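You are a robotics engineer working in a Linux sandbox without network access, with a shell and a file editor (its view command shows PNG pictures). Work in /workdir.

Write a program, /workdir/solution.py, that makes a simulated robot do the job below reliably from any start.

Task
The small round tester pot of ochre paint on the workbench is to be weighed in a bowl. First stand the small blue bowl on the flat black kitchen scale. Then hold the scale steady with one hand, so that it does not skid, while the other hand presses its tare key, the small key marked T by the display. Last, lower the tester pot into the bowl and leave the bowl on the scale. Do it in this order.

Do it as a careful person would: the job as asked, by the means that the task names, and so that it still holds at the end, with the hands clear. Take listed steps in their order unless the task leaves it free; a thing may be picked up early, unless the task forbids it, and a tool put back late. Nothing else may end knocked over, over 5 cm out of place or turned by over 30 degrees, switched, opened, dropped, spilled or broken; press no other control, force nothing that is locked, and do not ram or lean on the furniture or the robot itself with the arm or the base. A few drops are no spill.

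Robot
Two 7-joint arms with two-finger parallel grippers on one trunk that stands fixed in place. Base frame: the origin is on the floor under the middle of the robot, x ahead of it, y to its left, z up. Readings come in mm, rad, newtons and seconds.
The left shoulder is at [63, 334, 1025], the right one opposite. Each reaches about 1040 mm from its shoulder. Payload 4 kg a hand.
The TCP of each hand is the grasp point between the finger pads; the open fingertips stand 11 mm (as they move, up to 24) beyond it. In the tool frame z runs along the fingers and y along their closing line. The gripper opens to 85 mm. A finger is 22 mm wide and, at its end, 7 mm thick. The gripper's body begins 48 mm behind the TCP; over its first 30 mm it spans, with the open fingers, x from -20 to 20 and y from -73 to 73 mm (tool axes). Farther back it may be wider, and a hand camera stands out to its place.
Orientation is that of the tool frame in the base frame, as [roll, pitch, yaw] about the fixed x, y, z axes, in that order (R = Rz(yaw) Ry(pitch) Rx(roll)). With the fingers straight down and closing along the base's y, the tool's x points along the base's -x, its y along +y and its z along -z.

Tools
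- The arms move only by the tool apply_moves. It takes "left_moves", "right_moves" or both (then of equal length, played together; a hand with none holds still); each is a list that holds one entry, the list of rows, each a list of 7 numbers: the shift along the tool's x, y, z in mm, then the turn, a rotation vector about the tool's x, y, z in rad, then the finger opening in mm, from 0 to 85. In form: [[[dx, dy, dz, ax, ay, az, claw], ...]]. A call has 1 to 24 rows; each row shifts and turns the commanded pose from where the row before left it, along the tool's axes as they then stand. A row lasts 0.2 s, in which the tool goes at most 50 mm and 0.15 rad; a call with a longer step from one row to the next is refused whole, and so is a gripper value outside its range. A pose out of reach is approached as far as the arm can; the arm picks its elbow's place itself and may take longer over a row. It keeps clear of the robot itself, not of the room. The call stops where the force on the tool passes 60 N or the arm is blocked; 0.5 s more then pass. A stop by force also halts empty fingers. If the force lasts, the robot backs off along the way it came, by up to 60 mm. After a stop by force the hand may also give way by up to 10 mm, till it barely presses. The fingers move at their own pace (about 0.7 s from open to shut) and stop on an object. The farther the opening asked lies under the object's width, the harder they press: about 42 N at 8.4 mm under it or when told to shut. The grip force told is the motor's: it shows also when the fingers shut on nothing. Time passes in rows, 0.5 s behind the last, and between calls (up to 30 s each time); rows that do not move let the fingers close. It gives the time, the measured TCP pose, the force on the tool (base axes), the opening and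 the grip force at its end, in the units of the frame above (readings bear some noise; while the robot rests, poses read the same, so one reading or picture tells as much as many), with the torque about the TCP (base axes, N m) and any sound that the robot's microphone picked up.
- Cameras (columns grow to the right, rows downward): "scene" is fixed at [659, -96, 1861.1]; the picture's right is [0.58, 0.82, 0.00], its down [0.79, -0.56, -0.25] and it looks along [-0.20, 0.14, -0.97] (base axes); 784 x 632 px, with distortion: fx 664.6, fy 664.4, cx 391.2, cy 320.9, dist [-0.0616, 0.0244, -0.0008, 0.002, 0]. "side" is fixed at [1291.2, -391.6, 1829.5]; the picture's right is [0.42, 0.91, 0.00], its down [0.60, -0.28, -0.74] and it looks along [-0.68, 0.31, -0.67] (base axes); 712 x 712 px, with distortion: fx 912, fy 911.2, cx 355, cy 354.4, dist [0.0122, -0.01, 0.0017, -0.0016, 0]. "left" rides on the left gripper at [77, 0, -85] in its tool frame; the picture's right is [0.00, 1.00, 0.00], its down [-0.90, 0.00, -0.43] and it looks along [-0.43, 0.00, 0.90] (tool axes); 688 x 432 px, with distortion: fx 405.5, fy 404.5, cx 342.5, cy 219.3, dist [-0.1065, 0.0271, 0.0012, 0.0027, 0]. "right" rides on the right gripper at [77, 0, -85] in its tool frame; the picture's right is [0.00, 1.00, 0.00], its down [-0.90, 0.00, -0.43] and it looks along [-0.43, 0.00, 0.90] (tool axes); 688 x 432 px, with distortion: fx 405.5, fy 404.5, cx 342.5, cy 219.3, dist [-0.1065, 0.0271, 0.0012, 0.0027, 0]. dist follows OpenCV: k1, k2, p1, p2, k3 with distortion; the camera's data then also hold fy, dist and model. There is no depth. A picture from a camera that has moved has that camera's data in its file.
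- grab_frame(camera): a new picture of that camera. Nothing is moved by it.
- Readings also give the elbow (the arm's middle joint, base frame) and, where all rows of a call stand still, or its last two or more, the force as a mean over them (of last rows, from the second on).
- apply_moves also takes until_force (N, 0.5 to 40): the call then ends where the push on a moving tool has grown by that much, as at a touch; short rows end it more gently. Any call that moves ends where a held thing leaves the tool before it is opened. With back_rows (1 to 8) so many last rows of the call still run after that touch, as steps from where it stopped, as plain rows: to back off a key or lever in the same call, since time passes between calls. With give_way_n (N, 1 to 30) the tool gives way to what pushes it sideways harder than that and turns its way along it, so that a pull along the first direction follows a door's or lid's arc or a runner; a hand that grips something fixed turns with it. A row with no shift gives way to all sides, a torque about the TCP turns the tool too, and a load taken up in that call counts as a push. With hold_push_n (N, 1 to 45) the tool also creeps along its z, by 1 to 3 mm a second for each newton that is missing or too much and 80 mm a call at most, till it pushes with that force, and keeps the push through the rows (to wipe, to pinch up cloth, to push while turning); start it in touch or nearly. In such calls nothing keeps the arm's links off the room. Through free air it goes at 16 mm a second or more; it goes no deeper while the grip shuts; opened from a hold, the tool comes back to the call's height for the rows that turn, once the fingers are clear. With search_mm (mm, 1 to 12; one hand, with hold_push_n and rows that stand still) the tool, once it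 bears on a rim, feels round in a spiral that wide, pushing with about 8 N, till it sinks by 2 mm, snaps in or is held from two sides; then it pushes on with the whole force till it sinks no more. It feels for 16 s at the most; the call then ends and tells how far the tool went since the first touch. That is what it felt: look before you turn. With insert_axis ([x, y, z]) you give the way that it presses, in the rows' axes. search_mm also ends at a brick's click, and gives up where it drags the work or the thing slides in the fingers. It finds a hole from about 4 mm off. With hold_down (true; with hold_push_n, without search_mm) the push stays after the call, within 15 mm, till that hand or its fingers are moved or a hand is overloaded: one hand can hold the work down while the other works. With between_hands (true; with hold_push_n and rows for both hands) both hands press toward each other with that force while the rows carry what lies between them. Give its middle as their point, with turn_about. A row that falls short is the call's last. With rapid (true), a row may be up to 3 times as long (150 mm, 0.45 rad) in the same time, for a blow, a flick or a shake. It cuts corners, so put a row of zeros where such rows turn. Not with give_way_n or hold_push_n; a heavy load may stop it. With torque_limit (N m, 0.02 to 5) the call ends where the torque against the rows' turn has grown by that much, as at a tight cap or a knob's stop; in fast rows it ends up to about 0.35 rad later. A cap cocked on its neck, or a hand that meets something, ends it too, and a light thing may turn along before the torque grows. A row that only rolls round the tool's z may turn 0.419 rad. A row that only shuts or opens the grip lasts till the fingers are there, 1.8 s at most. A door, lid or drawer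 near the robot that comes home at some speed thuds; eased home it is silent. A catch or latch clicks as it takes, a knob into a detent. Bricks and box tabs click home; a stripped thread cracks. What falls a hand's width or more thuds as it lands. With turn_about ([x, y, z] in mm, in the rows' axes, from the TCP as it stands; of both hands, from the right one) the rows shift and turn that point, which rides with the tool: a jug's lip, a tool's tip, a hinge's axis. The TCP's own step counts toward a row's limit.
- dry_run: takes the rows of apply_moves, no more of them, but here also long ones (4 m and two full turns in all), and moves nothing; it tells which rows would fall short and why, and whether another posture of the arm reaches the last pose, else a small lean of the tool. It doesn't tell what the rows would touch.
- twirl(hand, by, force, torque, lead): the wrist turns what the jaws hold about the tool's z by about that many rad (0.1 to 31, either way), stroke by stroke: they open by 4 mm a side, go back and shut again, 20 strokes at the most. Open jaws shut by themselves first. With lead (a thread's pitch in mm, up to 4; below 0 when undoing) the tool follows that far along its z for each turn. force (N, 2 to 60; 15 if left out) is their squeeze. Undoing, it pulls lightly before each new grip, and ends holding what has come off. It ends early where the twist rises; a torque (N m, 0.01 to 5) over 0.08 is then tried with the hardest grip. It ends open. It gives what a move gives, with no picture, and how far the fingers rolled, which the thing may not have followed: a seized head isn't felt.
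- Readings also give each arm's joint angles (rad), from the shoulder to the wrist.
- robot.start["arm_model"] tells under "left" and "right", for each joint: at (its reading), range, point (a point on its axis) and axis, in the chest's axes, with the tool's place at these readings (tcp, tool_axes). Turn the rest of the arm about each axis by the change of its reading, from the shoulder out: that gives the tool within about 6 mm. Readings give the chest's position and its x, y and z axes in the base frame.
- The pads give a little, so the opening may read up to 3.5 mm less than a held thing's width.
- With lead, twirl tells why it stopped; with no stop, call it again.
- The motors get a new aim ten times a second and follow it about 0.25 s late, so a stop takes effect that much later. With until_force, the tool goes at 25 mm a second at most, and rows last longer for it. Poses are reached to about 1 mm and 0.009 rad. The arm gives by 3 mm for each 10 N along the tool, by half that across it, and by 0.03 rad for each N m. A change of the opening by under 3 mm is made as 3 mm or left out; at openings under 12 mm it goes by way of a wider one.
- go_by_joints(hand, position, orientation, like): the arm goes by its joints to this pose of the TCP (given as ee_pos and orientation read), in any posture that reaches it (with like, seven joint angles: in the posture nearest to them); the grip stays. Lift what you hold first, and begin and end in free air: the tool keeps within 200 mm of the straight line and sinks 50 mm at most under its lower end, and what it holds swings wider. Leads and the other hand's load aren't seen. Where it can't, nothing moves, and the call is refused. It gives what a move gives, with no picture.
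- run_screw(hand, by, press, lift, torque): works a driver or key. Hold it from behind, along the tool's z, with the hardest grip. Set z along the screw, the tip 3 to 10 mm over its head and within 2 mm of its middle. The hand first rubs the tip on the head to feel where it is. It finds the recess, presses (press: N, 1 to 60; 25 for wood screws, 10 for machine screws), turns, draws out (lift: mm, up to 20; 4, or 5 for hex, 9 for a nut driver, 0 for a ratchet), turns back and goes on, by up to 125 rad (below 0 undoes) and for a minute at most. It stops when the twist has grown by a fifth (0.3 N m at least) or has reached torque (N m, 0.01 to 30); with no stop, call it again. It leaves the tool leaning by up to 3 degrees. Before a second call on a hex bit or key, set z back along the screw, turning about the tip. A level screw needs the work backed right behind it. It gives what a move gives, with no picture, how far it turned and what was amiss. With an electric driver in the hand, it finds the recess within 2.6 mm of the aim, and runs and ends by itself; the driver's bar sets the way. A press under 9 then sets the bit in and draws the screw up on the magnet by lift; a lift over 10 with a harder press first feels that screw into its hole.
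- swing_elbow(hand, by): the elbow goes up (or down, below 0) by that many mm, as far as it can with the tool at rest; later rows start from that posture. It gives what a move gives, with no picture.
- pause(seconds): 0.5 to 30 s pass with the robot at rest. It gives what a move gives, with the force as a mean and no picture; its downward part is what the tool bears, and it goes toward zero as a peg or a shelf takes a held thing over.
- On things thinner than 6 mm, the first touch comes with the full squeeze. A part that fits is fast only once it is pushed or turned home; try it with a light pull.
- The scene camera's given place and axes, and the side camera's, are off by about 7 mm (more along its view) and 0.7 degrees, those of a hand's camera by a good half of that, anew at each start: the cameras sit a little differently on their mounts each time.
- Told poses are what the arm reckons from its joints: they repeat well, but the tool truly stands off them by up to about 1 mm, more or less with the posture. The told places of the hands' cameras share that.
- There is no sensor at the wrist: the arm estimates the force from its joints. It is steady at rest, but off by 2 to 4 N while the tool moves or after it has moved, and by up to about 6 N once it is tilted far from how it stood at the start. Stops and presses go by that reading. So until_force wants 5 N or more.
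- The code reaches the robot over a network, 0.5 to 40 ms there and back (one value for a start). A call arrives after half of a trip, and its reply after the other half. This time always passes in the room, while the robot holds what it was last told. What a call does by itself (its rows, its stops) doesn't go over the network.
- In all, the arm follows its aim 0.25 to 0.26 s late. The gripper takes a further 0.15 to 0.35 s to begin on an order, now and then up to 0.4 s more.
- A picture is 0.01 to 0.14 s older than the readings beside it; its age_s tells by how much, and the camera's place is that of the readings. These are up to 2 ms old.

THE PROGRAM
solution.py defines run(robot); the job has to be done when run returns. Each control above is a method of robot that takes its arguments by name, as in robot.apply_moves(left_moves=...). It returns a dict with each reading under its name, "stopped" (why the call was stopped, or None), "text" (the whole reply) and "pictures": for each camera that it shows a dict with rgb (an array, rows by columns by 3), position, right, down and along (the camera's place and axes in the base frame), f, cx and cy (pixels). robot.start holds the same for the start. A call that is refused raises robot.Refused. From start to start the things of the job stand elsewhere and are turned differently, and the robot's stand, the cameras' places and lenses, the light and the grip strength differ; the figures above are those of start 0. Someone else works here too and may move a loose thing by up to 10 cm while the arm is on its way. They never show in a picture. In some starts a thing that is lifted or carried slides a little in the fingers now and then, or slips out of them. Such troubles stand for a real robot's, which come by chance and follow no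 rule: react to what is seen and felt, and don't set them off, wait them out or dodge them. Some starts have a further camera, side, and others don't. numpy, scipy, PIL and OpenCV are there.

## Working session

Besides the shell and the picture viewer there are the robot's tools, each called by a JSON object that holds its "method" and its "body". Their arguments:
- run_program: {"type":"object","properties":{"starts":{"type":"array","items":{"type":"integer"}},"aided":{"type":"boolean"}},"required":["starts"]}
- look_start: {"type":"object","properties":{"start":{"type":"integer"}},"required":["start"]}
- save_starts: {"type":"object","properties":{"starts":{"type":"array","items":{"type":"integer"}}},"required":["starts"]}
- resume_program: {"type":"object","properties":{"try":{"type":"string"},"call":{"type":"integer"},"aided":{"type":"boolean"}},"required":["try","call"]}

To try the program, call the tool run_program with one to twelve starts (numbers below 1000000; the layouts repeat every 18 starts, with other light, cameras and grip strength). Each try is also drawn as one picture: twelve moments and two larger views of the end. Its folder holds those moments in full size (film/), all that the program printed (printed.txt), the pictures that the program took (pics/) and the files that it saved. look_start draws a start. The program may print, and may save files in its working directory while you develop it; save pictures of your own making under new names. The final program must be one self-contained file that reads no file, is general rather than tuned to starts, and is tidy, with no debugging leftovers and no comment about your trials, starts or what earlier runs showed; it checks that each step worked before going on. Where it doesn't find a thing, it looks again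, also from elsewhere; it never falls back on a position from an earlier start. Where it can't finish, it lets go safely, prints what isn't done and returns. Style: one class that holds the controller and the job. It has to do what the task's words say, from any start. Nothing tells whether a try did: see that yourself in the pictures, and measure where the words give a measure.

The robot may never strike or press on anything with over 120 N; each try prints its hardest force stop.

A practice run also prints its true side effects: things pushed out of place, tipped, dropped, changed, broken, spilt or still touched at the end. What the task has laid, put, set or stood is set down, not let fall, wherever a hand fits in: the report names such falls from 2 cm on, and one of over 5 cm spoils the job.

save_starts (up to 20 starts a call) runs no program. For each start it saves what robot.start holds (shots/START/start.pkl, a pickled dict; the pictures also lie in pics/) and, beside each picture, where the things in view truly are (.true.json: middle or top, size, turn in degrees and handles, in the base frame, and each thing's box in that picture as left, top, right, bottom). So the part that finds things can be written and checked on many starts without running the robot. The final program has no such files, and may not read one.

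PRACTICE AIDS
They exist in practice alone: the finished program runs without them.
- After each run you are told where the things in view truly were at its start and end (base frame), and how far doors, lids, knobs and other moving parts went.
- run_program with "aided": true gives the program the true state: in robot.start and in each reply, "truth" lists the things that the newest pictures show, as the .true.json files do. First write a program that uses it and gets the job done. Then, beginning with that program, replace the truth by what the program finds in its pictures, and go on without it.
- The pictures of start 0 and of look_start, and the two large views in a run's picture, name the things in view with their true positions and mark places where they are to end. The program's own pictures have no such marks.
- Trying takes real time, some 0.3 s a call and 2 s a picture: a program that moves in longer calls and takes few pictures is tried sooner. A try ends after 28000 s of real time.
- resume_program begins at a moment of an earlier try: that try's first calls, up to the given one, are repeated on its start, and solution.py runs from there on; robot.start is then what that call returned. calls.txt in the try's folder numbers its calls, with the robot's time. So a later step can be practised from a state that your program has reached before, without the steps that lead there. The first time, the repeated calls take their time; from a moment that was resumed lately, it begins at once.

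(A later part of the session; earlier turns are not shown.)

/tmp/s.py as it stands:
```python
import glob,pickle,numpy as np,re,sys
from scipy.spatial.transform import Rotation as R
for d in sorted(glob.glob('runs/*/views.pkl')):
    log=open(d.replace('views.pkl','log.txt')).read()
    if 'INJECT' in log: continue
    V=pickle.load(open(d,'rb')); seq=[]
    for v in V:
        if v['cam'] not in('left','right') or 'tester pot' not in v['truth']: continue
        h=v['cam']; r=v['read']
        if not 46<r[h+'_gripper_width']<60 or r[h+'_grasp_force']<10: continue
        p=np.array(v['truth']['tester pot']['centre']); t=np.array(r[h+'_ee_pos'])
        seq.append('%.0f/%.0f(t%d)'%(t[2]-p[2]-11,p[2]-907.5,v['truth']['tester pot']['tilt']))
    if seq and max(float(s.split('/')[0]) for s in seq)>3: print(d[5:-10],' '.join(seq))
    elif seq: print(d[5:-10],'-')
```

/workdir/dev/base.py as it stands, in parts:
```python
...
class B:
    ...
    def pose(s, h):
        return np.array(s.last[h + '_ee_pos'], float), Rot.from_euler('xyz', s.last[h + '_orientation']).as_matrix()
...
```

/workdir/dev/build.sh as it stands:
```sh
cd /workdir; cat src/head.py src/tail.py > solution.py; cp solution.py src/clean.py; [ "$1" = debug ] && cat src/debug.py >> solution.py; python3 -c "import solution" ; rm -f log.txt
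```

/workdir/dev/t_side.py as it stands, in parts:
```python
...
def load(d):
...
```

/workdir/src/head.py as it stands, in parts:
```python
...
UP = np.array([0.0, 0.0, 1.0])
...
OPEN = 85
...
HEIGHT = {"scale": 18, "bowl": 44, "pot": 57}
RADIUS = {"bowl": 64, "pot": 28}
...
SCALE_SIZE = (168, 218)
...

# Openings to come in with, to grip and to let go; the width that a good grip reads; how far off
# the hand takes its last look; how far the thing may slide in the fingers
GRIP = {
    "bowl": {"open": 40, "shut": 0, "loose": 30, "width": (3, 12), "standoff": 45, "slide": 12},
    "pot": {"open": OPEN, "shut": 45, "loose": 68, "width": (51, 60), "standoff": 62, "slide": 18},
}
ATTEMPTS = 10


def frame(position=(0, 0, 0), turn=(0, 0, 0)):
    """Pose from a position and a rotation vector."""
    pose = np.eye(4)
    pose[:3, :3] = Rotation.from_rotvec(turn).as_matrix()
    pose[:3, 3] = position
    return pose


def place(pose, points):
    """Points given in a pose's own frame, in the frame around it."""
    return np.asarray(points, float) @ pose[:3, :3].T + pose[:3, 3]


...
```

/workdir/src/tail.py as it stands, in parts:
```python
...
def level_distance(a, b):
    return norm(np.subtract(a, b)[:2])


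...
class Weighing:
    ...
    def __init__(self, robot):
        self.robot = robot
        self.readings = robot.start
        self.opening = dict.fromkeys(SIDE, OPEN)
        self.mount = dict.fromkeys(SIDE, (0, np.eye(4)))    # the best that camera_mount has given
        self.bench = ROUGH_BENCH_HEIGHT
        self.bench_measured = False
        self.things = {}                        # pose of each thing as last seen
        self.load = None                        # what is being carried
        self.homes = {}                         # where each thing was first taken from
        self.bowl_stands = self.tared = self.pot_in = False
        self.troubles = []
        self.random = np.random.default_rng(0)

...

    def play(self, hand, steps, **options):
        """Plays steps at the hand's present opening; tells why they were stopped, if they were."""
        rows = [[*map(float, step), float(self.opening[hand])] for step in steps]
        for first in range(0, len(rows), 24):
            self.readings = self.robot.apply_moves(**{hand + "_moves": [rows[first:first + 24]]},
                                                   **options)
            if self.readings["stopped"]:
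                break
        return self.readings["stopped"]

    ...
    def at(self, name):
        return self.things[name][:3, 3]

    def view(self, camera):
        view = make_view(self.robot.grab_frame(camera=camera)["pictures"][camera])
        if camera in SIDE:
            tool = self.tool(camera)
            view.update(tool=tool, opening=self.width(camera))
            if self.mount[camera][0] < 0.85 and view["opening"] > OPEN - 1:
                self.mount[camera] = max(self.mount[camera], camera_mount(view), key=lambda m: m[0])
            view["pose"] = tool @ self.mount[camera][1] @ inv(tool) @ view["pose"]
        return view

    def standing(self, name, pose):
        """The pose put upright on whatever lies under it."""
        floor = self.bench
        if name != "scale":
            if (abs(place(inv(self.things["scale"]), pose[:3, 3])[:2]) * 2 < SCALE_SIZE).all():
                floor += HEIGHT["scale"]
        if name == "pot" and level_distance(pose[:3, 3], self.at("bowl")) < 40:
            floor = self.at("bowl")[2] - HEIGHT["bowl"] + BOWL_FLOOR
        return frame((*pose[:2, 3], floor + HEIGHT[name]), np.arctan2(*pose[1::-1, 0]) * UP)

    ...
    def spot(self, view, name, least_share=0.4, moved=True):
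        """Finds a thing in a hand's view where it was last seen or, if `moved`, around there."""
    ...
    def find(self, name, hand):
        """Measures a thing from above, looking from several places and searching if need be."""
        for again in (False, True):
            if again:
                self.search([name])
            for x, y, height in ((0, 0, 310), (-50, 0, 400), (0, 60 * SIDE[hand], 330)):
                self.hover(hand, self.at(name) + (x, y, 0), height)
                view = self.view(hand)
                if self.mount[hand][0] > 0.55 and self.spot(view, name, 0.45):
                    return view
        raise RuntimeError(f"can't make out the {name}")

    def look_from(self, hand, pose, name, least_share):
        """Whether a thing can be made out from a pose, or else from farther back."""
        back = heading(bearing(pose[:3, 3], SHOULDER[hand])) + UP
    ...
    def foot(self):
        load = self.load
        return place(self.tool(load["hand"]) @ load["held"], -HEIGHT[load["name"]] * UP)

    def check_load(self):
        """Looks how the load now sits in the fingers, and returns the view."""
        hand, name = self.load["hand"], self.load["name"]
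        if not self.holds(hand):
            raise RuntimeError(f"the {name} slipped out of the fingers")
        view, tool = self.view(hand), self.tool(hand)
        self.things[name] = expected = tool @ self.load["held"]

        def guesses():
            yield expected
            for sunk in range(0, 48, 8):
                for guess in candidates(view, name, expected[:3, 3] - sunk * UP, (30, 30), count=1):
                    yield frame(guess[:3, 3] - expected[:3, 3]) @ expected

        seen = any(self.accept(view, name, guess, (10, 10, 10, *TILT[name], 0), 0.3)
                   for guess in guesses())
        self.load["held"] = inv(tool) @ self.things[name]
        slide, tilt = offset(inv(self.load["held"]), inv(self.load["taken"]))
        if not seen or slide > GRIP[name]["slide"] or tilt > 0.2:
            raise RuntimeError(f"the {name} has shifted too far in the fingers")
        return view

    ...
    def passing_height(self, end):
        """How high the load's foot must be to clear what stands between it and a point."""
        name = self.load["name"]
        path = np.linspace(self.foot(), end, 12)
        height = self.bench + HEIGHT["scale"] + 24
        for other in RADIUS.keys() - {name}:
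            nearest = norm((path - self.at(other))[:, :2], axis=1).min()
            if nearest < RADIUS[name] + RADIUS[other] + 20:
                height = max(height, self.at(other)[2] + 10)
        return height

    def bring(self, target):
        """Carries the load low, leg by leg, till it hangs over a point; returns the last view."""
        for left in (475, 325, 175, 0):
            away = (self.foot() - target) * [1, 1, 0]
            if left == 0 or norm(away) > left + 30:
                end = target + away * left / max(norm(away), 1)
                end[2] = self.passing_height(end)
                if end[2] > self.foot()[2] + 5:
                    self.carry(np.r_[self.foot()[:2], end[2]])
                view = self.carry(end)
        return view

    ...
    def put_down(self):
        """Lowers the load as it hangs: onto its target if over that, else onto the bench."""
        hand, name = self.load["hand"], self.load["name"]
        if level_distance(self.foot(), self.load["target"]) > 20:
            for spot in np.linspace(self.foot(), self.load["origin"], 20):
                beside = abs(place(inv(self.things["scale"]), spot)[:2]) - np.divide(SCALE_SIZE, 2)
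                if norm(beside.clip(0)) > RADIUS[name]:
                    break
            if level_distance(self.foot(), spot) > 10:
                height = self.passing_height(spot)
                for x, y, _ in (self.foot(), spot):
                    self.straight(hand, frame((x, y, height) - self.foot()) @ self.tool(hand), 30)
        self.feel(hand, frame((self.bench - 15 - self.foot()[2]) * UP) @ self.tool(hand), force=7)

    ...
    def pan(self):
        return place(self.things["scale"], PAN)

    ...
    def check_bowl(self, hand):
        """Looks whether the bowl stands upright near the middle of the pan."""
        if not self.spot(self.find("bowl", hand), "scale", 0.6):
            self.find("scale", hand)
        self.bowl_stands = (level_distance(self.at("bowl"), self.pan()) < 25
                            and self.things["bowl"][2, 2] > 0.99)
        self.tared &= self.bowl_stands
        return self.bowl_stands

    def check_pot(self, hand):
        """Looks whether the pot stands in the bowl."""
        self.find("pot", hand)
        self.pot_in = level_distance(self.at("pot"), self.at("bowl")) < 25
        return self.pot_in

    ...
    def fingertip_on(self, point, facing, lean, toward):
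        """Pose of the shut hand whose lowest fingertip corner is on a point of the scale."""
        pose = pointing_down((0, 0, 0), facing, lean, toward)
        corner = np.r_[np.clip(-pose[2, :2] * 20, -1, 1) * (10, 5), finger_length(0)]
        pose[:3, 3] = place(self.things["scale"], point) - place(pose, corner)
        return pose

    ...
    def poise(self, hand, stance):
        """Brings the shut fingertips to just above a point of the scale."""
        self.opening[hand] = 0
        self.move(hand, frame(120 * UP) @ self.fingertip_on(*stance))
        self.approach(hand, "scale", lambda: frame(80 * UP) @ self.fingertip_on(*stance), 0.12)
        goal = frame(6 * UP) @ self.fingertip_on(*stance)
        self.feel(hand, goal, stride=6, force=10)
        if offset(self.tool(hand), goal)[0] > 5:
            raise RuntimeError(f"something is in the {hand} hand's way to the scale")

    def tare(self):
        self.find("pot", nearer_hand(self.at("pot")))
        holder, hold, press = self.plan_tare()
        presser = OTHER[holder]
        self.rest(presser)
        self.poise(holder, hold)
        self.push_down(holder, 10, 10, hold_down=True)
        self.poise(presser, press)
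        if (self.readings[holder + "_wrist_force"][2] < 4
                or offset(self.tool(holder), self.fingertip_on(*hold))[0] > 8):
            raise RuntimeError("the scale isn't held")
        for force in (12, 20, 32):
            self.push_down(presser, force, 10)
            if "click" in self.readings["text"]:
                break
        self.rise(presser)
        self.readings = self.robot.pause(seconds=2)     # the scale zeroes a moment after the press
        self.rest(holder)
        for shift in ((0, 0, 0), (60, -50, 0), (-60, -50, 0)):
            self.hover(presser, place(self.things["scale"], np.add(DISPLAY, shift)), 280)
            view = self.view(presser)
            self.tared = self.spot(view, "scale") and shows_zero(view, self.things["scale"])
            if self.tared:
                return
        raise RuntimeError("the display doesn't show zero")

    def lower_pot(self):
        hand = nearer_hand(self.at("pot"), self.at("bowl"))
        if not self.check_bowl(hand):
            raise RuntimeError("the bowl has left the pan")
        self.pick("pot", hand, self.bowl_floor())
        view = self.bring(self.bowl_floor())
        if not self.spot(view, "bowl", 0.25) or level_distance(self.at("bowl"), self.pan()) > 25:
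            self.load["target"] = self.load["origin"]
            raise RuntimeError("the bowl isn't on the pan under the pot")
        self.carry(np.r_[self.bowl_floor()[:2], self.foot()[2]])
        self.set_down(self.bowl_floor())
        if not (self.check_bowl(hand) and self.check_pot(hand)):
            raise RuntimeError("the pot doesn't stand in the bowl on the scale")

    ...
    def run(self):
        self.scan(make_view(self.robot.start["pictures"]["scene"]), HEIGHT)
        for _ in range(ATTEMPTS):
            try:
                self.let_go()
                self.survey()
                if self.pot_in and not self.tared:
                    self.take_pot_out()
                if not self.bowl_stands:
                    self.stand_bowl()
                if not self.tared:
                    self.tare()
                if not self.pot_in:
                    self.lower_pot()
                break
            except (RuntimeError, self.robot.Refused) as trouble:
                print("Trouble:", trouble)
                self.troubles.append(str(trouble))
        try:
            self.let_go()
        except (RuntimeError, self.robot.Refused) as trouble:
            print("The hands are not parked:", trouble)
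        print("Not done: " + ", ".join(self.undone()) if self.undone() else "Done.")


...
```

```bash
cd /workdir; cp src/tail.py dev/tail_v4.py; cp src/head.py dev/head_v4.py
cat > dev/sub.py <<'E'
def sub(p, pairs):
    s=open(p).read()
    for a,b in pairs:
        assert s.count(a)>=1, a
        s=s.replace(a,b)
    open(p,'w').write(s)
E
python3 - <<'E'
import sys; sys.path.insert(0,'dev')
from sub import sub
sub('src/head.py',[
('''# Openings to come in with, to grip and to let go; the width that a good grip reads; how far off
# the hand takes its last look; how far the thing may slide in the fingers
GRIP = {
    "bowl": {"open": 40, "shut": 0, "loose": 30, "width": (3, 12), "standoff": 45, "slide": 12},
    "pot": {"open": OPEN, "shut": 45, "loose": 68, "width": (51, 60), "standoff": 62, "slide": 18},
}
''','''# Openings to come in with, to grip and to let go; the width that a good grip reads; how far off
# the hand takes its last look
GRIP = {
    "bowl": {"open": 40, "shut": 0, "loose": 30, "width": (3, 12), "standoff": 45},
    "pot": {"open": OPEN, "shut": 45, "loose": 68, "width": (53, 60), "standoff": 62},
}
CARRY_HEIGHT = 22                       # a pot that slides down this far is still held below its lid
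'''),
])
sub('src/tail.py',[
('''        self.troubles = []
''','''        self.lid_popped = False
        self.troubles = []
'''),
('''    def play(self, hand, steps, **options):
''','''    def heard(self, sound):
        return sound in self.readings["text"].partition("heard:")[2]

    def play(self, hand, steps, **options):
'''),
('''            if self.readings["stopped"]:
                break
''','''            self.lid_popped |= self.heard("pop")
            if self.readings["stopped"]:
                break
'''),
('''if "click" in self.readings["text"]:''','''if self.heard("click"):'''),
('''    def view(self, camera):
''','''    def off_scale(self, point):
        """How far a point lies outside the scale's outline."""
        local = place(inv(self.things["scale"]), point)[:2]
        return norm((abs(local) - np.divide(SCALE_SIZE, 2)).clip(0))

    def view(self, camera):
'''),
('''        if name != "scale":
            if (abs(place(inv(self.things["scale"]), pose[:3, 3])[:2]) * 2 < SCALE_SIZE).all():
                floor += HEIGHT["scale"]
''','''        if name != "scale" and self.off_scale(pose[:3, 3]) == 0:
            floor += HEIGHT["scale"]
'''),
('slide > GRIP[name]["slide"] or','slide > 12 or'),
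('''        height = self.bench + HEIGHT["scale"] + 24
''','''        height = self.bench + CARRY_HEIGHT
        if min(map(self.off_scale, path)) < RADIUS[name] + 8:
            height += HEIGHT["scale"]
'''),
('''        for left in (475, 325, 175, 0):
''','''        edge = next((level_distance(point, target) for point in np.linspace(target, self.foot(), 99)
                     if self.off_scale(point) > RADIUS[self.load["name"]] + 12), np.inf)
        for left in sorted({0, edge, edge + 150, edge + 300}, reverse=True):
'''),
('''                beside = abs(place(inv(self.things["scale"]), spot)[:2]) - np.divide(SCALE_SIZE, 2)
                if norm(beside.clip(0)) > RADIUS[name]:
''','''                if self.off_scale(spot) > RADIUS[name] + 5:
'''),
('''        self.bowl_stands = (level_distance(self.at("bowl"), self.pan()) < 25
''','''        self.bowl_stands = (level_distance(self.at("bowl"), self.pan()) < (28 if self.pot_in else 20)
'''),
('''self.pan()) > 25:
''','''self.pan()) > 24:
'''),
('''if not (self.check_bowl(hand) and self.check_pot(hand)):''','''if not (self.check_pot(hand) and self.check_bowl(hand)):'''),
('''        goal = frame(6 * UP) @ self.fingertip_on(*stance)
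''','''        view = self.view(hand)
        for name in RADIUS:
            before = self.at(name)
            if self.spot(view, name, 0.3) and level_distance(self.at(name), before) > 12:
                raise RuntimeError(f"the {name} has moved")
        goal = frame(6 * UP) @ self.fingertip_on(*stance)
'''),
('''        print("Not done: " + ''','''        if self.lid_popped:
            print("The pot's lid was heard to pop: it may be loose, and paint may be spilt.")
        print("Not done: " + '''),
])
E
sh dev/build.sh debug; awk 'length>100{print FILENAME": "FNR": "$0}' src/clean.py
grep -h "heard" runs/013*/log.txt | sed 's/.*heard/heard/' | sort | uniq -c
python3 - <<'E'
import glob,pickle,numpy as np
W=[]
for d in sorted(glob.glob('/workdir/runs/*/views.pkl')):
    for v in pickle.load(open(d,'rb')):
        if v['cam'] not in('left','right') or 'tester pot' not in v['truth']: continue
        h=v['cam']; r=v['read']
        if 46<r[h+'_gripper_width']<60 and r[h+'_grasp_force']>10: W.append(r[h+'_gripper_width'])
print(np.unique(np.round(W,0),return_counts=True))
E
```

```text
src/clean.py: 45: CARRY_HEIGHT = 22                       # a pot that slides down this far is still held below its lid
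src/clean.py: 765:         self.bowl_stands = (level_distance(self.at("bowl"), self.pan()) < (28 if self.pot_in else 20)
     13 heard: click']
(array([50., 52., 53., 54., 55., 56.]), array([  1, 226,  57,  12,  12,  29]))
```

```bash
cd /workdir; python3 - <<'E'
import sys; sys.path.insert(0,'dev')
from sub import sub
sub('src/head.py',[('(53, 60)','(51, 60)'),
('# a pot that slides down this far is still held below its lid','# a pot that slides down so far is still held below its lid')])
sub('src/tail.py',[('''        self.bowl_stands = (level_distance(self.at("bowl"), self.pan()) < (28 if self.pot_in else 20)
                            and self.things["bowl"][2, 2] > 0.99)
''','''        centred = level_distance(self.at("bowl"), self.pan()) < (28 if self.pot_in else 20)
        self.bowl_stands = centred and self.things["bowl"][2, 2] > 0.99
''')])
E
sh dev/build.sh debug; awk 'length>100{print FILENAME": "FNR": "$0}' src/clean.py; cat dev/summ.py
```

```text
import sys,re,glob,numpy as np
def arr(s): return np.array(s.split(),float)
for d in sorted(sys.argv[1:],key=lambda d:(d.split('_')[0],int(d.split('start')[1]))):
    L=open(d+'/log.txt').read().split('\n')
    Q=np.array([arr(m.group(1)) for l in L for m in [re.search(r' q \[([^\]]*)\]',l)] if m])
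    push=[(re.search(r"hold_push_n': (\d+)",l).group(1),arr(re.search(r't [\d.]+ \[([^\]]*)\]',l).group(1))[2],arr(re.search(r' F \[([^\]]*)\]',l).group(1))[2],float(re.search(r' F \[[^\]]*\] ([-\d.]+)',l).group(1)),'click' in l) for l in L if 'hold_push_n' in l]
    W=[float(m.group(1)) for l in L for m in [re.search(r' w ([\d.]+) ',l)] if m]
    tl={n:max([float(m.group(1)) for l in L for m in [re.search(r'fit '+n+r' .*tilt ([\d.]+) m (?:1.00|0.[89]\d).*free',l)] if m] or [0]) for n in('bowl','pot')}
    print(d[5:],'j7 %.1f j4 %.1f-%.1f j6 %.1f-%.1f'%(abs(Q[:,6]).max(),Q[:,3].min(),Q[:,3].max(),Q[:,5].min(),Q[:,5].max()),' '.join('%s:%.0f/%.0f%s'%(p[0],p[2],p[3],'c'*p[4]) for p in push),'tilt',tl['bowl'],tl['pot'],'pics',sum(' PIC ' in l for l in L),[l[3:60] for i,l in enumerate(L) if l.startswith('!!') and not L[i-1].startswith('!!')] or '')
```

{"method": "run_program", "body": {"starts": [115,122,114,112,116,19], "aided": true}}

```text
start 115: the program ran to its end; ended at 126 s after 90 calls; force stops 0; side effects: none; picture: runs/024_start115/film.png
truly, at the start (base frame, mm): small bowl middle [598.0, -367.0, 902.0], turned -104.0 degrees; kitchen scale pan top [570.0, -40.0, 898.0], turned -144.0 degrees; kitchen scale middle [559.0, -26.0, 889.0], turned -144.0 degrees; kitchen scale tare button middle [464.0, 11.0, 899.0], slid to -0.0 (shut 0.0, open 2.0); tester pot middle [620.0, 230.0, 907.0], turned 90.0 degrees; tin lid middle [620.0, 230.0, 937.0], turned 90.0 degrees
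truly, at the end (base frame, mm): small bowl middle [571.0, -42.0, 920.0], turned -103.0 degrees; kitchen scale pan top [570.0, -40.0, 898.0], turned -144.0 degrees; kitchen scale middle [559.0, -26.0, 889.0], turned -144.0 degrees; kitchen scale tare button middle [464.0, 11.0, 899.0], slid to -0.0 (shut 0.0, open 2.0); tester pot middle [573.0, -43.0, 930.0], turned 89.0 degrees
truly, parts that move: kitchen scale tare button slides from 0 (shut) to 2 (open) mm: -0 at the start, -0 to 1.9 on the way, -0 at the end; batten frame left screw turns from 0 (shut) to 1440 (open) degrees: -0 at the start, -0 to -0 on the way, -0 at the end; batten frame left screw shank slides from 0 (shut) to 12 (open) mm: 0 at the start, 0 to 0 on the way, 0 at the end
Done.

start 122: the program ran to its end; ended at 200 s after 136 calls; force stops 0; side effects: none; picture: runs/024_start122/film.png
truly, at the start (base frame, mm): small bowl middle [519.0, -290.0, 902.0], turned 165.0 degrees; kitchen scale pan top [515.0, -17.0, 898.0], turned 93.0 degrees; kitchen scale middle [533.0, -16.0, 889.0], turned 93.0 degrees; kitchen scale tare button middle [616.0, 43.0, 899.0], slid to -0.0 (shut 0.0, open 2.0); tester pot middle [620.0, 180.0, 907.0], turned 90.0 degrees; tin lid middle [620.0, 180.0, 937.0], turned 90.0 degrees
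truly, at the end (base frame, mm): small bowl middle [516.0, -15.0, 920.0], turned 165.0 degrees; kitchen scale pan top [515.0, -17.0, 898.0], turned 93.0 degrees; kitchen scale middle [533.0, -16.0, 889.0], turned 93.0 degrees; kitchen scale tare button middle [616.0, 43.0, 899.0], slid to -0.0 (shut 0.0, open 2.0); tester pot middle [517.0, -16.0, 930.0], turned 88.0 degrees
truly, parts that move: kitchen scale tare button slides from 0 (shut) to 2 (open) mm: -0 at the start, -0 to 2 on the way, -0 at the end
Trouble: the bowl has moved
Done.

start 114: the program ran to its end; ended at 125 s after 87 calls; force stops 0; side effects: none; picture: runs/024_start114/film.png
truly, at the start (base frame, mm): small bowl middle [489.0, -297.0, 902.0], turned 131.0 degrees; kitchen scale pan top [494.0, 14.0, 898.0], turned 2.0 degrees; kitchen scale middle [495.0, -4.0, 889.0], turned 2.0 degrees; kitchen scale tare button middle [553.0, -88.0, 899.0], slid to -0.0 (shut 0.0, open 2.0); tester pot middle [620.0, 180.0, 907.0], turned 90.0 degrees; tin lid middle [620.0, 180.0, 937.0], turned 90.0 degrees
truly, at the end (base frame, mm): small bowl middle [496.0, 14.0, 920.0], turned 132.0 degrees; kitchen scale pan top [494.0, 14.0, 898.0], turned 2.0 degrees; kitchen scale middle [495.0, -4.0, 889.0], turned 2.0 degrees; kitchen scale tare button middle [553.0, -88.0, 899.0], slid to -0.0 (shut 0.0, open 2.0); tester pot middle [497.0, 14.0, 930.0], turned 87.0 degrees
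truly, parts that move: kitchen scale tare button slides from 0 (shut) to 2 (open) mm: -0 at the start, -0 to 2 on the way, -0 at the end; batten frame left screw turns from 0 (shut) to 1440 (open) degrees: -0 at the start, -0 to -0 on the way, -0 at the end; heat gun switch slides from 0 (shut) to 14 (open) mm: 0 at the start, 0 to 0 on the way, 0 at the end
Done.

start 112: the program ran to its end; ended at 126 s after 89 calls; force stops 0; side effects: none; picture: runs/024_start112/film.png
truly, at the start (base frame, mm): small bowl middle [615.0, -212.0, 902.0], turned 113.0 degrees; kitchen scale pan top [584.0, 27.0, 898.0], turned 89.0 degrees; kitchen scale middle [602.0, 27.0, 889.0], turned 89.0 degrees; kitchen scale tare button middle [689.0, 81.0, 899.0], slid to -0.0 (shut 0.0, open 2.0); tester pot middle [720.0, 230.0, 907.0], turned 90.0 degrees
truly, at the end (base frame, mm): small bowl middle [584.0, 29.0, 920.0], turned 114.0 degrees; kitchen scale pan top [584.0, 27.0, 898.0], turned 89.0 degrees; kitchen scale middle [602.0, 27.0, 889.0], turned 89.0 degrees; kitchen scale tare button middle [689.0, 81.0, 899.0], slid to -0.0 (shut 0.0, open 2.0); tester pot middle [584.0, 29.0, 930.0], turned 91.0 degrees
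truly, parts that move: kitchen scale tare button slides from 0 (shut) to 2 (open) mm: -0 at the start, -0 to 1.9 on the way, -0 at the end; heat gun switch slides from 0 (shut) to 14 (open) mm: 0 at the start, 0 to 0 on the way, 0 at the end
Done.

start 116: the program ran to its end; ended at 160 s after 107 calls; force stops 0; side effects: none; picture: runs/024_start116/film.png
truly, at the start (base frame, mm): small bowl middle [531.0, -331.0, 902.0], turned -87.0 degrees; kitchen scale pan top [559.0, 0.0, 898.0], turned -45.0 degrees; kitchen scale middle [546.0, -13.0, 889.0], turned -45.0 degrees; kitchen scale tare button middle [524.0, -113.0, 899.0], slid to -0.0 (shut 0.0, open 2.0); tester pot middle [620.0, 180.0, 907.0], turned 90.0 degrees; tin lid middle [620.0, 180.0, 937.0], turned 90.0 degrees
truly, at the end (base frame, mm): small bowl middle [562.0, 1.0, 920.0], turned -95.0 degrees; kitchen scale pan top [559.0, 0.0, 898.0], turned -45.0 degrees; kitchen scale middle [546.0, -13.0, 889.0], turned -45.0 degrees; kitchen scale tare button middle [524.0, -113.0, 899.0], slid to -0.0 (shut 0.0, open 2.0); tester pot middle [562.0, 2.0, 930.0], turned 90.0 degrees
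truly, parts that move: kitchen scale tare button slides from 0 (shut) to 2 (open) mm: -0 at the start, -0 to 1.9 on the way, -0 at the end; batten frame left screw turns from 0 (shut) to 1440 (open) degrees: -0 at the start, -0 to -0 on the way, -0 at the end; batten frame left screw shank slides from 0 (shut) to 12 (open) mm: 0 at the start, 0 to 0 on the way, 0 at the end
Trouble: the bowl isn't where it was
Done.

start 19: the program ran to its end; ended at 126 s after 95 calls; force stops 0; side effects: none; picture: runs/024_start19/film.png
truly, at the start (base frame, mm): small bowl middle [476.0, -402.0, 902.0], turned -97.0 degrees; kitchen scale pan top [566.0, -63.0, 898.0], turned -103.0 degrees; kitchen scale middle [548.0, -59.0, 889.0], turned -103.0 degrees; kitchen scale tare button middle [452.0, -93.0, 899.0], slid to -0.0 (shut 0.0, open 2.0); tester pot middle [620.0, 230.0, 907.0], turned 90.0 degrees; tin lid middle [620.0, 230.0, 937.0], turned 90.0 degrees
truly, at the end (base frame, mm): small bowl middle [567.0, -63.0, 920.0], turned -97.0 degrees; kitchen scale pan top [566.0, -63.0, 898.0], turned -103.0 degrees; kitchen scale middle [548.0, -59.0, 889.0], turned -103.0 degrees; kitchen scale tare button middle [452.0, -93.0, 899.0], slid to -0.0 (shut 0.0, open 2.0); tester pot middle [572.0, -65.0, 930.0], turned 88.0 degrees
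truly, parts that move: kitchen scale tare button slides from 0 (shut) to 2 (open) mm: -0 at the start, -0 to 2 on the way, -0 at the end; batten frame left screw turns from 0 (shut) to 1440 (open) degrees: -0 at the start, -0 to -0 on the way, -0 at the end; heat gun switch slides from 0 (shut) to 14 (open) mm: 0 at the start, 0 to 0 on the way, 0 at the end
Done.
```

```bash
cd /workdir; python3 dev/summ.py runs/024_*; python3 /tmp/s.py | tail -6; grep -n "== bring" -A32 runs/024_start19/log.txt | tail -50 | cut -c1-190
```

```text
024_start19 j7 2.4 j4 1.3-2.2 j6 0.5-1.2 10:10/0 12:11/10c tilt 1.1 0 pics 35 
024_start112 j7 1.3 j4 0.7-1.8 j6 0.7-1.4 10:10/-1 12:11/9c tilt 1.5 0 pics 30 
024_start114 j7 2.3 j4 1.2-2.2 j6 0.4-1.3 10:10/0 12:12/10c tilt 0.8 0 pics 30 
024_start115 j7 1.7 j4 1.3-1.9 j6 0.5-1.2 10:10/-1 12:12/10c tilt 2.1 0 pics 32 
024_start116 j7 2.1 j4 1.4-2.0 j6 0.4-1.2 10:11/-0 12:13/10c tilt 3.8 0 pics 36 ["pick the bowl isn't where it was"]
024_start122 j7 2.1 j4 0.8-2.1 j6 0.5-1.5 10:11/-2 10:11/-1 12:12/10c tilt 2.4 0 pics 45 ['poise the bowl has moved']
024_start112 -
024_start114 -
024_start115 -
024_start116 -
024_start122 -
024_start19 0/22(t0) 2/20(t4) 2/24(t4) 2/72(t4) 3/72(t8) 4/74(t8) 3/74(t8) 3/38(t8) 3/26(t7)
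56-== set_down
57-26 apply right  t 39.5 [503.8 -76.4 962. ] w 5.6 F [-2.  -0.6 -0.1] 0.3 q [ 0.4  0.4 -0.3  1.7  0.3  0.8  1. ] 
58-27 PIC right [('scale', array([548., -59., 889.]), 0), ('bowl', array([566., -63., 933.]), 1), ('pot', array([620., 230., 907.]), 0)]
59-     fit bowl [564.  -63.7 954.4] tilt 0.2 m 0.97 s 0.62 free ('err', array([-2. , -0.7, -0.6]))
60-28 apply right {'until_force': 5} t 41.6 [504.5 -76.3 948.8] w 5.6 F [-2.2 -1.3  1. ] -0.4 q [ 0.4  0.4 -0.3  1.7  0.3  0.7  0.9] ["stopped in row 7 (right hand): the force on the tool ch
61-29 PIC right [('scale', array([548., -59., 889.]), 0), ('bowl', array([567., -64., 921.]), 1), ('pot', array([620., 230., 907.]), 0)]
62-     fit bowl [564.9 -63.7 941.6] tilt 0.4 m 0.97 s 0.62 free ('err', array([-2. ,  0.3, -1.4]))
63-30 apply right  t 42.7 [504.5 -76.3 948.7] w 30.0 F [-1.6 -0.8  0.7] -0.3 q [ 0.4  0.4 -0.3  1.7  0.3  0.7  0.9] 
64-31 apply right  t 44.2 [ 488.4  -80.2 1001.9] w 30.0 F [-0.5 -1.1  1.4] -0.1 q [ 0.4  0.3 -0.3  1.7  0.3  0.9  1. ] 
65-32 apply right  t 46.7 [ 535.   -78.5 1081.6] w 85.2 F [-0.6  0.2 -0.2] -1.0 q [ 0.4  0.2 -0.1  1.6  0.   0.9 -0. ] 
66-33 PIC right [('scale', array([548., -59., 889.]), 0), ('bowl', array([567., -63., 920.]), 0), ('pot', array([620., 230., 907.]), 0)]
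67-     fit fingers [ 537.7  -81.9 1077.7] tilt 24.9 m 0.78 s 1.00  
68-     fit bowl [566.7 -62.6 942.9] tilt 0.0 m 1.00 s 1.00  ('err', array([-0.3,  0.4,  0.9]))
69-     fit scale [547.6 -57.7 898.8] tilt 0.0 m 0.99 s 0.84  ('err', array([-0.4,  1.3,  0.8]))
70-== tare
71-34 apply right  t 50.4 [ 375.2 -446.7 1099.7] w 85.2 F [-1.3  0.1 -0.9] 0.2 q [-0.  -0.1  0.3  1.9  0.1  1.2 -0.1] 
--
145:== bring
146-67 apply left  t 105.1 [618.3 232.1 941.1] w 52.0 F [-2.7 -2.2 -0.3] 0.8 q [-0.3  0.5 -0.6  1.7  0.3  0.6  0.1] 
147-68 PIC left [('scale', array([548., -59., 889.]), 0), ('bowl', array([567., -63., 920.]), 0), ('pot', array([620., 231., 930.]), 0)]
148-     fit pot [620.5 231.  960.6] tilt 0.1 m 1.00 s 1.00  ('err', array([0.5, 0.1, 1.1]))
149-69 apply left  t 107.0 [586.6  59.9 939.5] w 51.6 F [-3.6 -1.2 -1.2] 0.7 q [ 0.2  0.5 -0.4  1.7  0.4  0.6 -0.4] 
150-70 PIC left [('scale', array([548., -59., 889.]), 0), ('bowl', array([567., -63., 920.]), 0), ('pot', array([589.,  59., 927.]), 4)]
151-     fit pot [586.9  59.5 955.9] tilt 0.1 m 1.00 s 1.00  ('err', array([-2.2,  0.5, -0.6]))
152-71 apply left  t 107.7 [588.6  60.1 944.1] w 51.6 F [-3.  -2.2 -1.8] 0.6 q [ 0.2  0.5 -0.4  1.6  0.4  0.6 -0.4] 
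153-72 PIC left [('scale', array([548., -59., 889.]), 0), ('bowl', array([567., -63., 920.]), 0), ('pot', array([591.,  59., 931.]), 4)]
154-     fit pot [589.   59.9 960.6] tilt 0.1 m 1.00 s 1.00  ('err', array([-2. ,  0.9,  0.1]))
155-73 apply left  t 108.6 [588.7  61.  992.5] w 51.6 F [-3.5 -0.2 -2.7] 0.6 q [ 0.2  0.5 -0.4  1.6  0.4  0.7 -0.3] 
156-74 PIC left [('scale', array([548., -59., 889.]), 0), ('bowl', array([567., -63., 920.]), 0), ('pot', array([591.,  60., 980.]), 4)]
157-     fit pot [ 589.    60.7 1008.7] tilt 0.1 m 1.00 s 1.00  ('err', array([-2. ,  0.7, -0.8]))
158-75 apply left  t 110.2 [566.5 -63.5 993.4] w 51.6 F [-0.6 -0.2 -1. ] 0.6 q [ 0.5  0.6 -0.4  1.4  0.5  0.8 -0.6] 
159-76 PIC left [('scale', array([548., -59., 889.]), 0), ('bowl', array([567., -63., 920.]), 0), ('pot', array([569., -64., 979.]), 8)]
160-     fit pot [ 564.7  -62.6 1006.5] tilt 0.2 m 1.00 s 1.00  ('err', array([-4.3,  1.5, -2. ]))
161-77 apply left  t 110.9 [567.5 -63.8 996.8] w 51.6 F [-2.5 -1.  -0.5] 0.6 q [ 0.5  0.6 -0.4  1.4  0.4  0.9 -0.6] 
162-78 PIC left [('scale', array([548., -59., 889.]), 0), ('bowl', array([567., -63., 920.]), 0), ('pot', array([570., -65., 982.]), 8)]
163-     fit pot [ 565.4  -62.9 1009.9] tilt 0.0 m 0.97 s 1.00  ('err', array([-4.6,  2.1, -1.6]))
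164-     fit bowl [566.4 -63.  942.8] tilt 0.0 m 1.00 s 0.47  ('err', array([-0.6, -0. ,  0.8]))
165-79 apply left  t 111.6 [568.6 -63.8 996.2] w 51.6 F [-3.6 -0.3 -0.6] 0.6 q [ 0.5  0.6 -0.4  1.4  0.4  0.9 -0.6] 
166-80 PIC left [('scale', array([548., -59., 889.]), 0), ('bowl', array([567., -63., 920.]), 0), ('pot', array([570., -65., 982.]), 8)]
167-     fit pot [ 566.5  -63.  1009.2] tilt 0.1 m 0.97 s 1.00  ('err', array([-3.6,  2. , -2.3]))
168-== set_down
169-81 apply left  t 112.5 [568.8 -64.  960.4] w 51.6 F [-2.7 -0.5  0.2] 0.5 q [ 0.5  0.6 -0.3  1.4  0.5  0.7 -0.6] 
170-82 PIC left [('scale', array([548., -59., 889.]), 0), ('bowl', array([567., -63., 920.]), 0), ('pot', array([571., -65., 946.]), 8)]
171-     fit pot [566.5 -63.1 973.4] tilt 0.5 m 0.97 s 1.00  ('err', array([-4.4,  1.7, -2.1]))
172-83 apply left {'until_force': 5} t 114.5 [568.9 -63.8 948.3] w 51.6 F [-3.6 -0.9  1.9] 0.6 q [ 0.5  0.6 -0.3  1.4  0.5  0.7 -0.6] ["stopped in row 7 (left hand): the force on the tool ch
173-84 PIC left [('scale', array([548., -59., 889.]), 0), ('bowl', array([567., -63., 920.]), 0), ('pot', array([571., -65., 934.]), 7)]
174-     fit pot [567.2 -62.9 961.4] tilt 0.2 m 0.95 s 1.00  ('err', array([-3.9,  2.2, -2.1]))
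175-85 apply left  t 115.8 [568.8 -63.8 948.3] w 68.4 F [-2.  -2.2  0.5] 0.6 q [ 0.5  0.6 -0.3  1.4  0.5  0.7 -0.6] 
176-86 apply left  t 117.3 [547.2 -54.2 998.4] w 68.4 F [-3.1 -1.4 -0.8] 0.6 q [ 0.5  0.5 -0.3  1.4  0.4  0.8 -0.6] 
177-87 apply left  t 118.0 [ 547.   -54.1 1011.2] w 68.0 F [-1.5  0.4 -1. ] 0.5 q [ 0.5  0.5 -0.3  1.4  0.4  0.9 -0.6] 
```

```bash
cd /workdir; sed -i 's/^POT_LO, POT_HI = .*/POT_LO, POT_HI = 185, 250/' src/inject.py; sh dev/build.sh debug; cat src/inject.py >> solution.py; python3 -c "import solution"; rm -f log.txt
```

```text
(no output)
```

{"method": "run_program", "body": {"starts": [7,1,10,15], "aided": true}}

```text
start 7: the program ran to its end; ended at 191 s after 133 calls; force stops 0; side effects: none; picture: runs/025_start7/film.png
truly, at the start (base frame, mm): small bowl middle [598.0, -367.0, 902.0], turned -104.0 degrees; kitchen scale pan top [570.0, -40.0, 898.0], turned -144.0 degrees; kitchen scale middle [559.0, -26.0, 889.0], turned -144.0 degrees; kitchen scale tare button middle [464.0, 11.0, 899.0], slid to -0.0 (shut 0.0, open 2.0); tester pot middle [620.0, 230.0, 907.0], turned 90.0 degrees; tin lid middle [620.0, 230.0, 937.0], turned 90.0 degrees; painted skirting piece middle [800.0, 250.0, 891.0], turned 86.0 degrees
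truly, at the end (base frame, mm): small bowl middle [572.0, -41.0, 920.0], turned -106.0 degrees; kitchen scale pan top [570.0, -40.0, 898.0], turned -144.0 degrees; kitchen scale middle [559.0, -26.0, 889.0], turned -144.0 degrees; kitchen scale tare button middle [464.0, 11.0, 899.0], slid to -0.0 (shut 0.0, open 2.0); tester pot middle [571.0, -41.0, 930.0], turned 87.0 degrees
truly, parts that move: kitchen scale tare button slides from 0 (shut) to 2 (open) mm: -0 at the start, -0 to 1.9 on the way, -0 at the end; batten frame left screw turns from 0 (shut) to 1440 (open) degrees: -0 at the start, -0 to -0 on the way, -0 at the end
Trouble: the bowl isn't where it was
Trouble: the pot has shifted too far in the fingers
Done.

start 1: the program ran to its end; ended at 198 s after 131 calls; force stops 0; side effects: none; picture: runs/025_start1/film.png
truly, at the start (base frame, mm): small bowl middle [476.0, -402.0, 902.0], turned -97.0 degrees; kitchen scale pan top [566.0, -63.0, 898.0], turned -103.0 degrees; kitchen scale middle [548.0, -59.0, 889.0], turned -103.0 degrees; kitchen scale tare button middle [452.0, -93.0, 899.0], slid to -0.0 (shut 0.0, open 2.0); tester pot middle [620.0, 230.0, 907.0], turned 90.0 degrees; tin lid middle [620.0, 230.0, 937.0], turned 90.0 degrees
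truly, at the end (base frame, mm): small bowl middle [567.0, -62.0, 920.0], turned -105.0 degrees; kitchen scale pan top [566.0, -63.0, 898.0], turned -103.0 degrees; kitchen scale middle [548.0, -59.0, 889.0], turned -103.0 degrees; kitchen scale tare button middle [452.0, -93.0, 899.0], slid to -0.0 (shut 0.0, open 2.0); tester pot middle [566.0, -62.0, 930.0], turned 81.0 degrees
truly, parts that move: kitchen scale tare button slides from 0 (shut) to 2 (open) mm: -0 at the start, -0 to 2 on the way, -0 at the end; heat gun switch slides from 0 (shut) to 14 (open) mm: 0 at the start, 0 to 0 on the way, 0 at the end
Trouble: the bowl isn't where it was
Trouble: the pot has shifted too far in the fingers
Done.

start 10: the program ran to its end; ended at 151 s after 109 calls; force stops 0; side effects: none; picture: runs/025_start10/film.png
truly, at the start (base frame, mm): small bowl middle [603.0, -280.0, 902.0], turned -8.0 degrees; kitchen scale pan top [604.0, 33.0, 898.0], turned 34.0 degrees; kitchen scale middle [614.0, 18.0, 889.0], turned 34.0 degrees; kitchen scale tare button middle [708.0, -23.0, 899.0], slid to -0.0 (shut 0.0, open 2.0); tester pot middle [670.0, 280.0, 907.0], turned 90.0 degrees; tin lid middle [670.0, 280.0, 937.0], turned 90.0 degrees
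truly, at the end (base frame, mm): small bowl middle [605.0, 34.0, 920.0], turned -9.0 degrees; kitchen scale pan top [604.0, 33.0, 898.0], turned 34.0 degrees; kitchen scale middle [614.0, 18.0, 889.0], turned 34.0 degrees; kitchen scale tare button middle [708.0, -23.0, 899.0], slid to -0.0 (shut 0.0, open 2.0); tester pot middle [604.0, 34.0, 930.0], turned 94.0 degrees
truly, parts that move: kitchen scale tare button slides from 0 (shut) to 2 (open) mm: -0 at the start, -0 to 2 on the way, -0 at the end; batten frame left screw turns from 0 (shut) to 1440 (open) degrees: -0 at the start, -0 to -0 on the way, -0 at the end; batten frame left screw shank slides from 0 (shut) to 12 (open) mm: 0 at the start, 0 to 0 on the way, 0 at the end
Trouble: the pot has shifted too far in the fingers
Done.

start 15: the program ran to its end; ended at 191 s after 135 calls; force stops 0; side effects: none; picture: runs/025_start15/film.png
truly, at the start (base frame, mm): small bowl middle [565.0, -483.0, 902.0], turned -156.0 degrees; kitchen scale pan top [545.0, -39.0, 898.0], turned 120.0 degrees; kitchen scale middle [561.0, -30.0, 889.0], turned 120.0 degrees; kitchen scale tare button middle [608.0, 61.0, 899.0], slid to -0.0 (shut 0.0, open 2.0); tester pot middle [620.0, 180.0, 907.0], turned 90.0 degrees; tin lid middle [620.0, 180.0, 937.0], turned 90.0 degrees
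truly, at the end (base frame, mm): small bowl middle [546.0, -39.0, 920.0], turned -160.0 degrees; kitchen scale pan top [545.0, -39.0, 898.0], turned 120.0 degrees; kitchen scale middle [561.0, -30.0, 889.0], turned 120.0 degrees; kitchen scale tare button middle [608.0, 61.0, 899.0], slid to -0.0 (shut 0.0, open 2.0); tester pot middle [545.0, -38.0, 930.0], turned 84.0 degrees
truly, parts that move: kitchen scale tare button slides from 0 (shut) to 2 (open) mm: -0 at the start, -0 to 2 on the way, -0 at the end; heat gun switch slides from 0 (shut) to 14 (open) mm: 0 at the start, 0 to 0 on the way, 0 at the end
Trouble: the bowl isn't where it was
Trouble: the pot has shifted too far in the fingers
Done.
```

```bash
cd /workdir; sh dev/build.sh; python3 dev/summ.py runs/025_*; grep -h "INJECT pot" -A3 runs/025_*/log.txt | cut -c1-220; grep -c "pop" runs/025_*/log.txt
```

```text
025_start1 j7 2.4 j4 1.2-2.1 j6 0.5-1.2 10:9/1 12:12/11c tilt 1.2 0 pics 42 ["pick the bowl isn't where it was", 'bring the pot has shifted too far in the fingers']
025_start7 j7 2.0 j4 1.3-1.9 j6 0.4-1.2 10:10/-1 12:12/10c tilt 1.8 0 pics 44 ["pick the bowl isn't where it was", 'bring the pot has shifted too far in the fingers']
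025_start10 j7 1.5 j4 0.6-1.9 j6 0.5-1.3 10:11/0 12:12/10c tilt 0.9 0 pics 36 ['bring the pot has shifted too far in the fingers']
025_start15 j7 2.0 j4 0.6-1.9 j6 0.5-1.5 10:10/-1 12:12/10c tilt 2.9 0 pics 45 ["pick the bowl isn't where it was", 'bring the pot has shifted too far in the fingers']
INJECT pot 208.15105401394877 299.1351761869964 124.60002880314633 3 6
84 apply left  t 140.5 [588.6  60.4 941.5] w 62.4 F [ 1.2 -1.3  0.7] -1.1 q [ 0.2  0.5 -0.4  1.6  0.4  0.6 -0.4] 
85 apply left  t 142.8 [588.5  60.3 941.7] w 51.6 F [ 2.3 -0.5 -0.1] -1.1 q [ 0.2  0.5 -0.4  1.6  0.4  0.6 -0.4] 
86 PIC left [('scale', array([548., -59., 889.]), 0), ('bowl', array([567., -62., 920.]), 0), ('pot', array([589.,  60., 908.]), 0)]
--
INJECT pot 194.16601604161656 255.49398713151967 160.62091236205848 2 4
65 apply left  t 104.2 [644.2 190.3 940.8] w 61.9 F [ 2.3 -1.1  0.4] -0.1 q [-0.   0.5 -0.4  1.6  0.3  0.6 -0.2] 
66 apply left  t 105.8 [644.  189.8 940.8] w 51.4 F [ 1.6 -1.5  0.7] 0.2 q [-0.   0.5 -0.4  1.6  0.3  0.6 -0.2] 
67 PIC left [('scale', array([614.,  18., 889.]), 0), ('bowl', array([605.,  34., 920.]), 0), ('pot', array([649., 188., 908.]), 0)]
--
INJECT pot 242.6655504071623 230.41398026840048 187.81318424243716 0 2
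90 apply left  t 139.1 [607.5 140.  939.1] w 62.4 F [ 0.2 -0.1 -1. ] 0.7 q [-0.   0.5 -0.5  1.7  0.4  0.6 -0.2] 
91 apply left  t 141.0 [607.9 140.1 940.4] w 51.6 F [-0.7  0.5  2.7] 0.7 q [-0.   0.5 -0.5  1.7  0.4  0.6 -0.2] 
92 PIC left [('scale', array([561., -30., 889.]), 0), ('bowl', array([546., -39., 920.]), 0), ('pot', array([609., 139., 908.]), 0)]
--
INJECT pot 190.06318814492195 274.78437296581063 171.24776109787481 3 4
87 apply left  t 140.5 [601.  129.1 938.3] w 62.7 F [ 0.2  0.9 -1.1] -0.8 q [ 0.   0.5 -0.4  1.7  0.4  0.5 -0.2] 
88 apply left  t 141.6 [601.  129.1 938.3] w 52.4 F [ 0.2  0.9 -1. ] -0.7 q [ 0.   0.5 -0.4  1.7  0.4  0.5 -0.2] 
89 PIC left [('scale', array([559., -26., 889.]), 0), ('bowl', array([572., -41., 920.]), 0), ('pot', array([608., 126., 908.]), 0)]
runs/025_start1/log.txt:0
runs/025_start10/log.txt:0
runs/025_start15/log.txt:0
runs/025_start7/log.txt:0
```

```bash
cd /workdir; cmp solution.py src/clean.py && md5sum solution.py; grep -c -i "inject\|_log\|pickle\|truth" solution.py; cp solution.py dev/clean_v5.py
```

```text
51b5639bbd2025e92327cff751201a3d  solution.py
0
```

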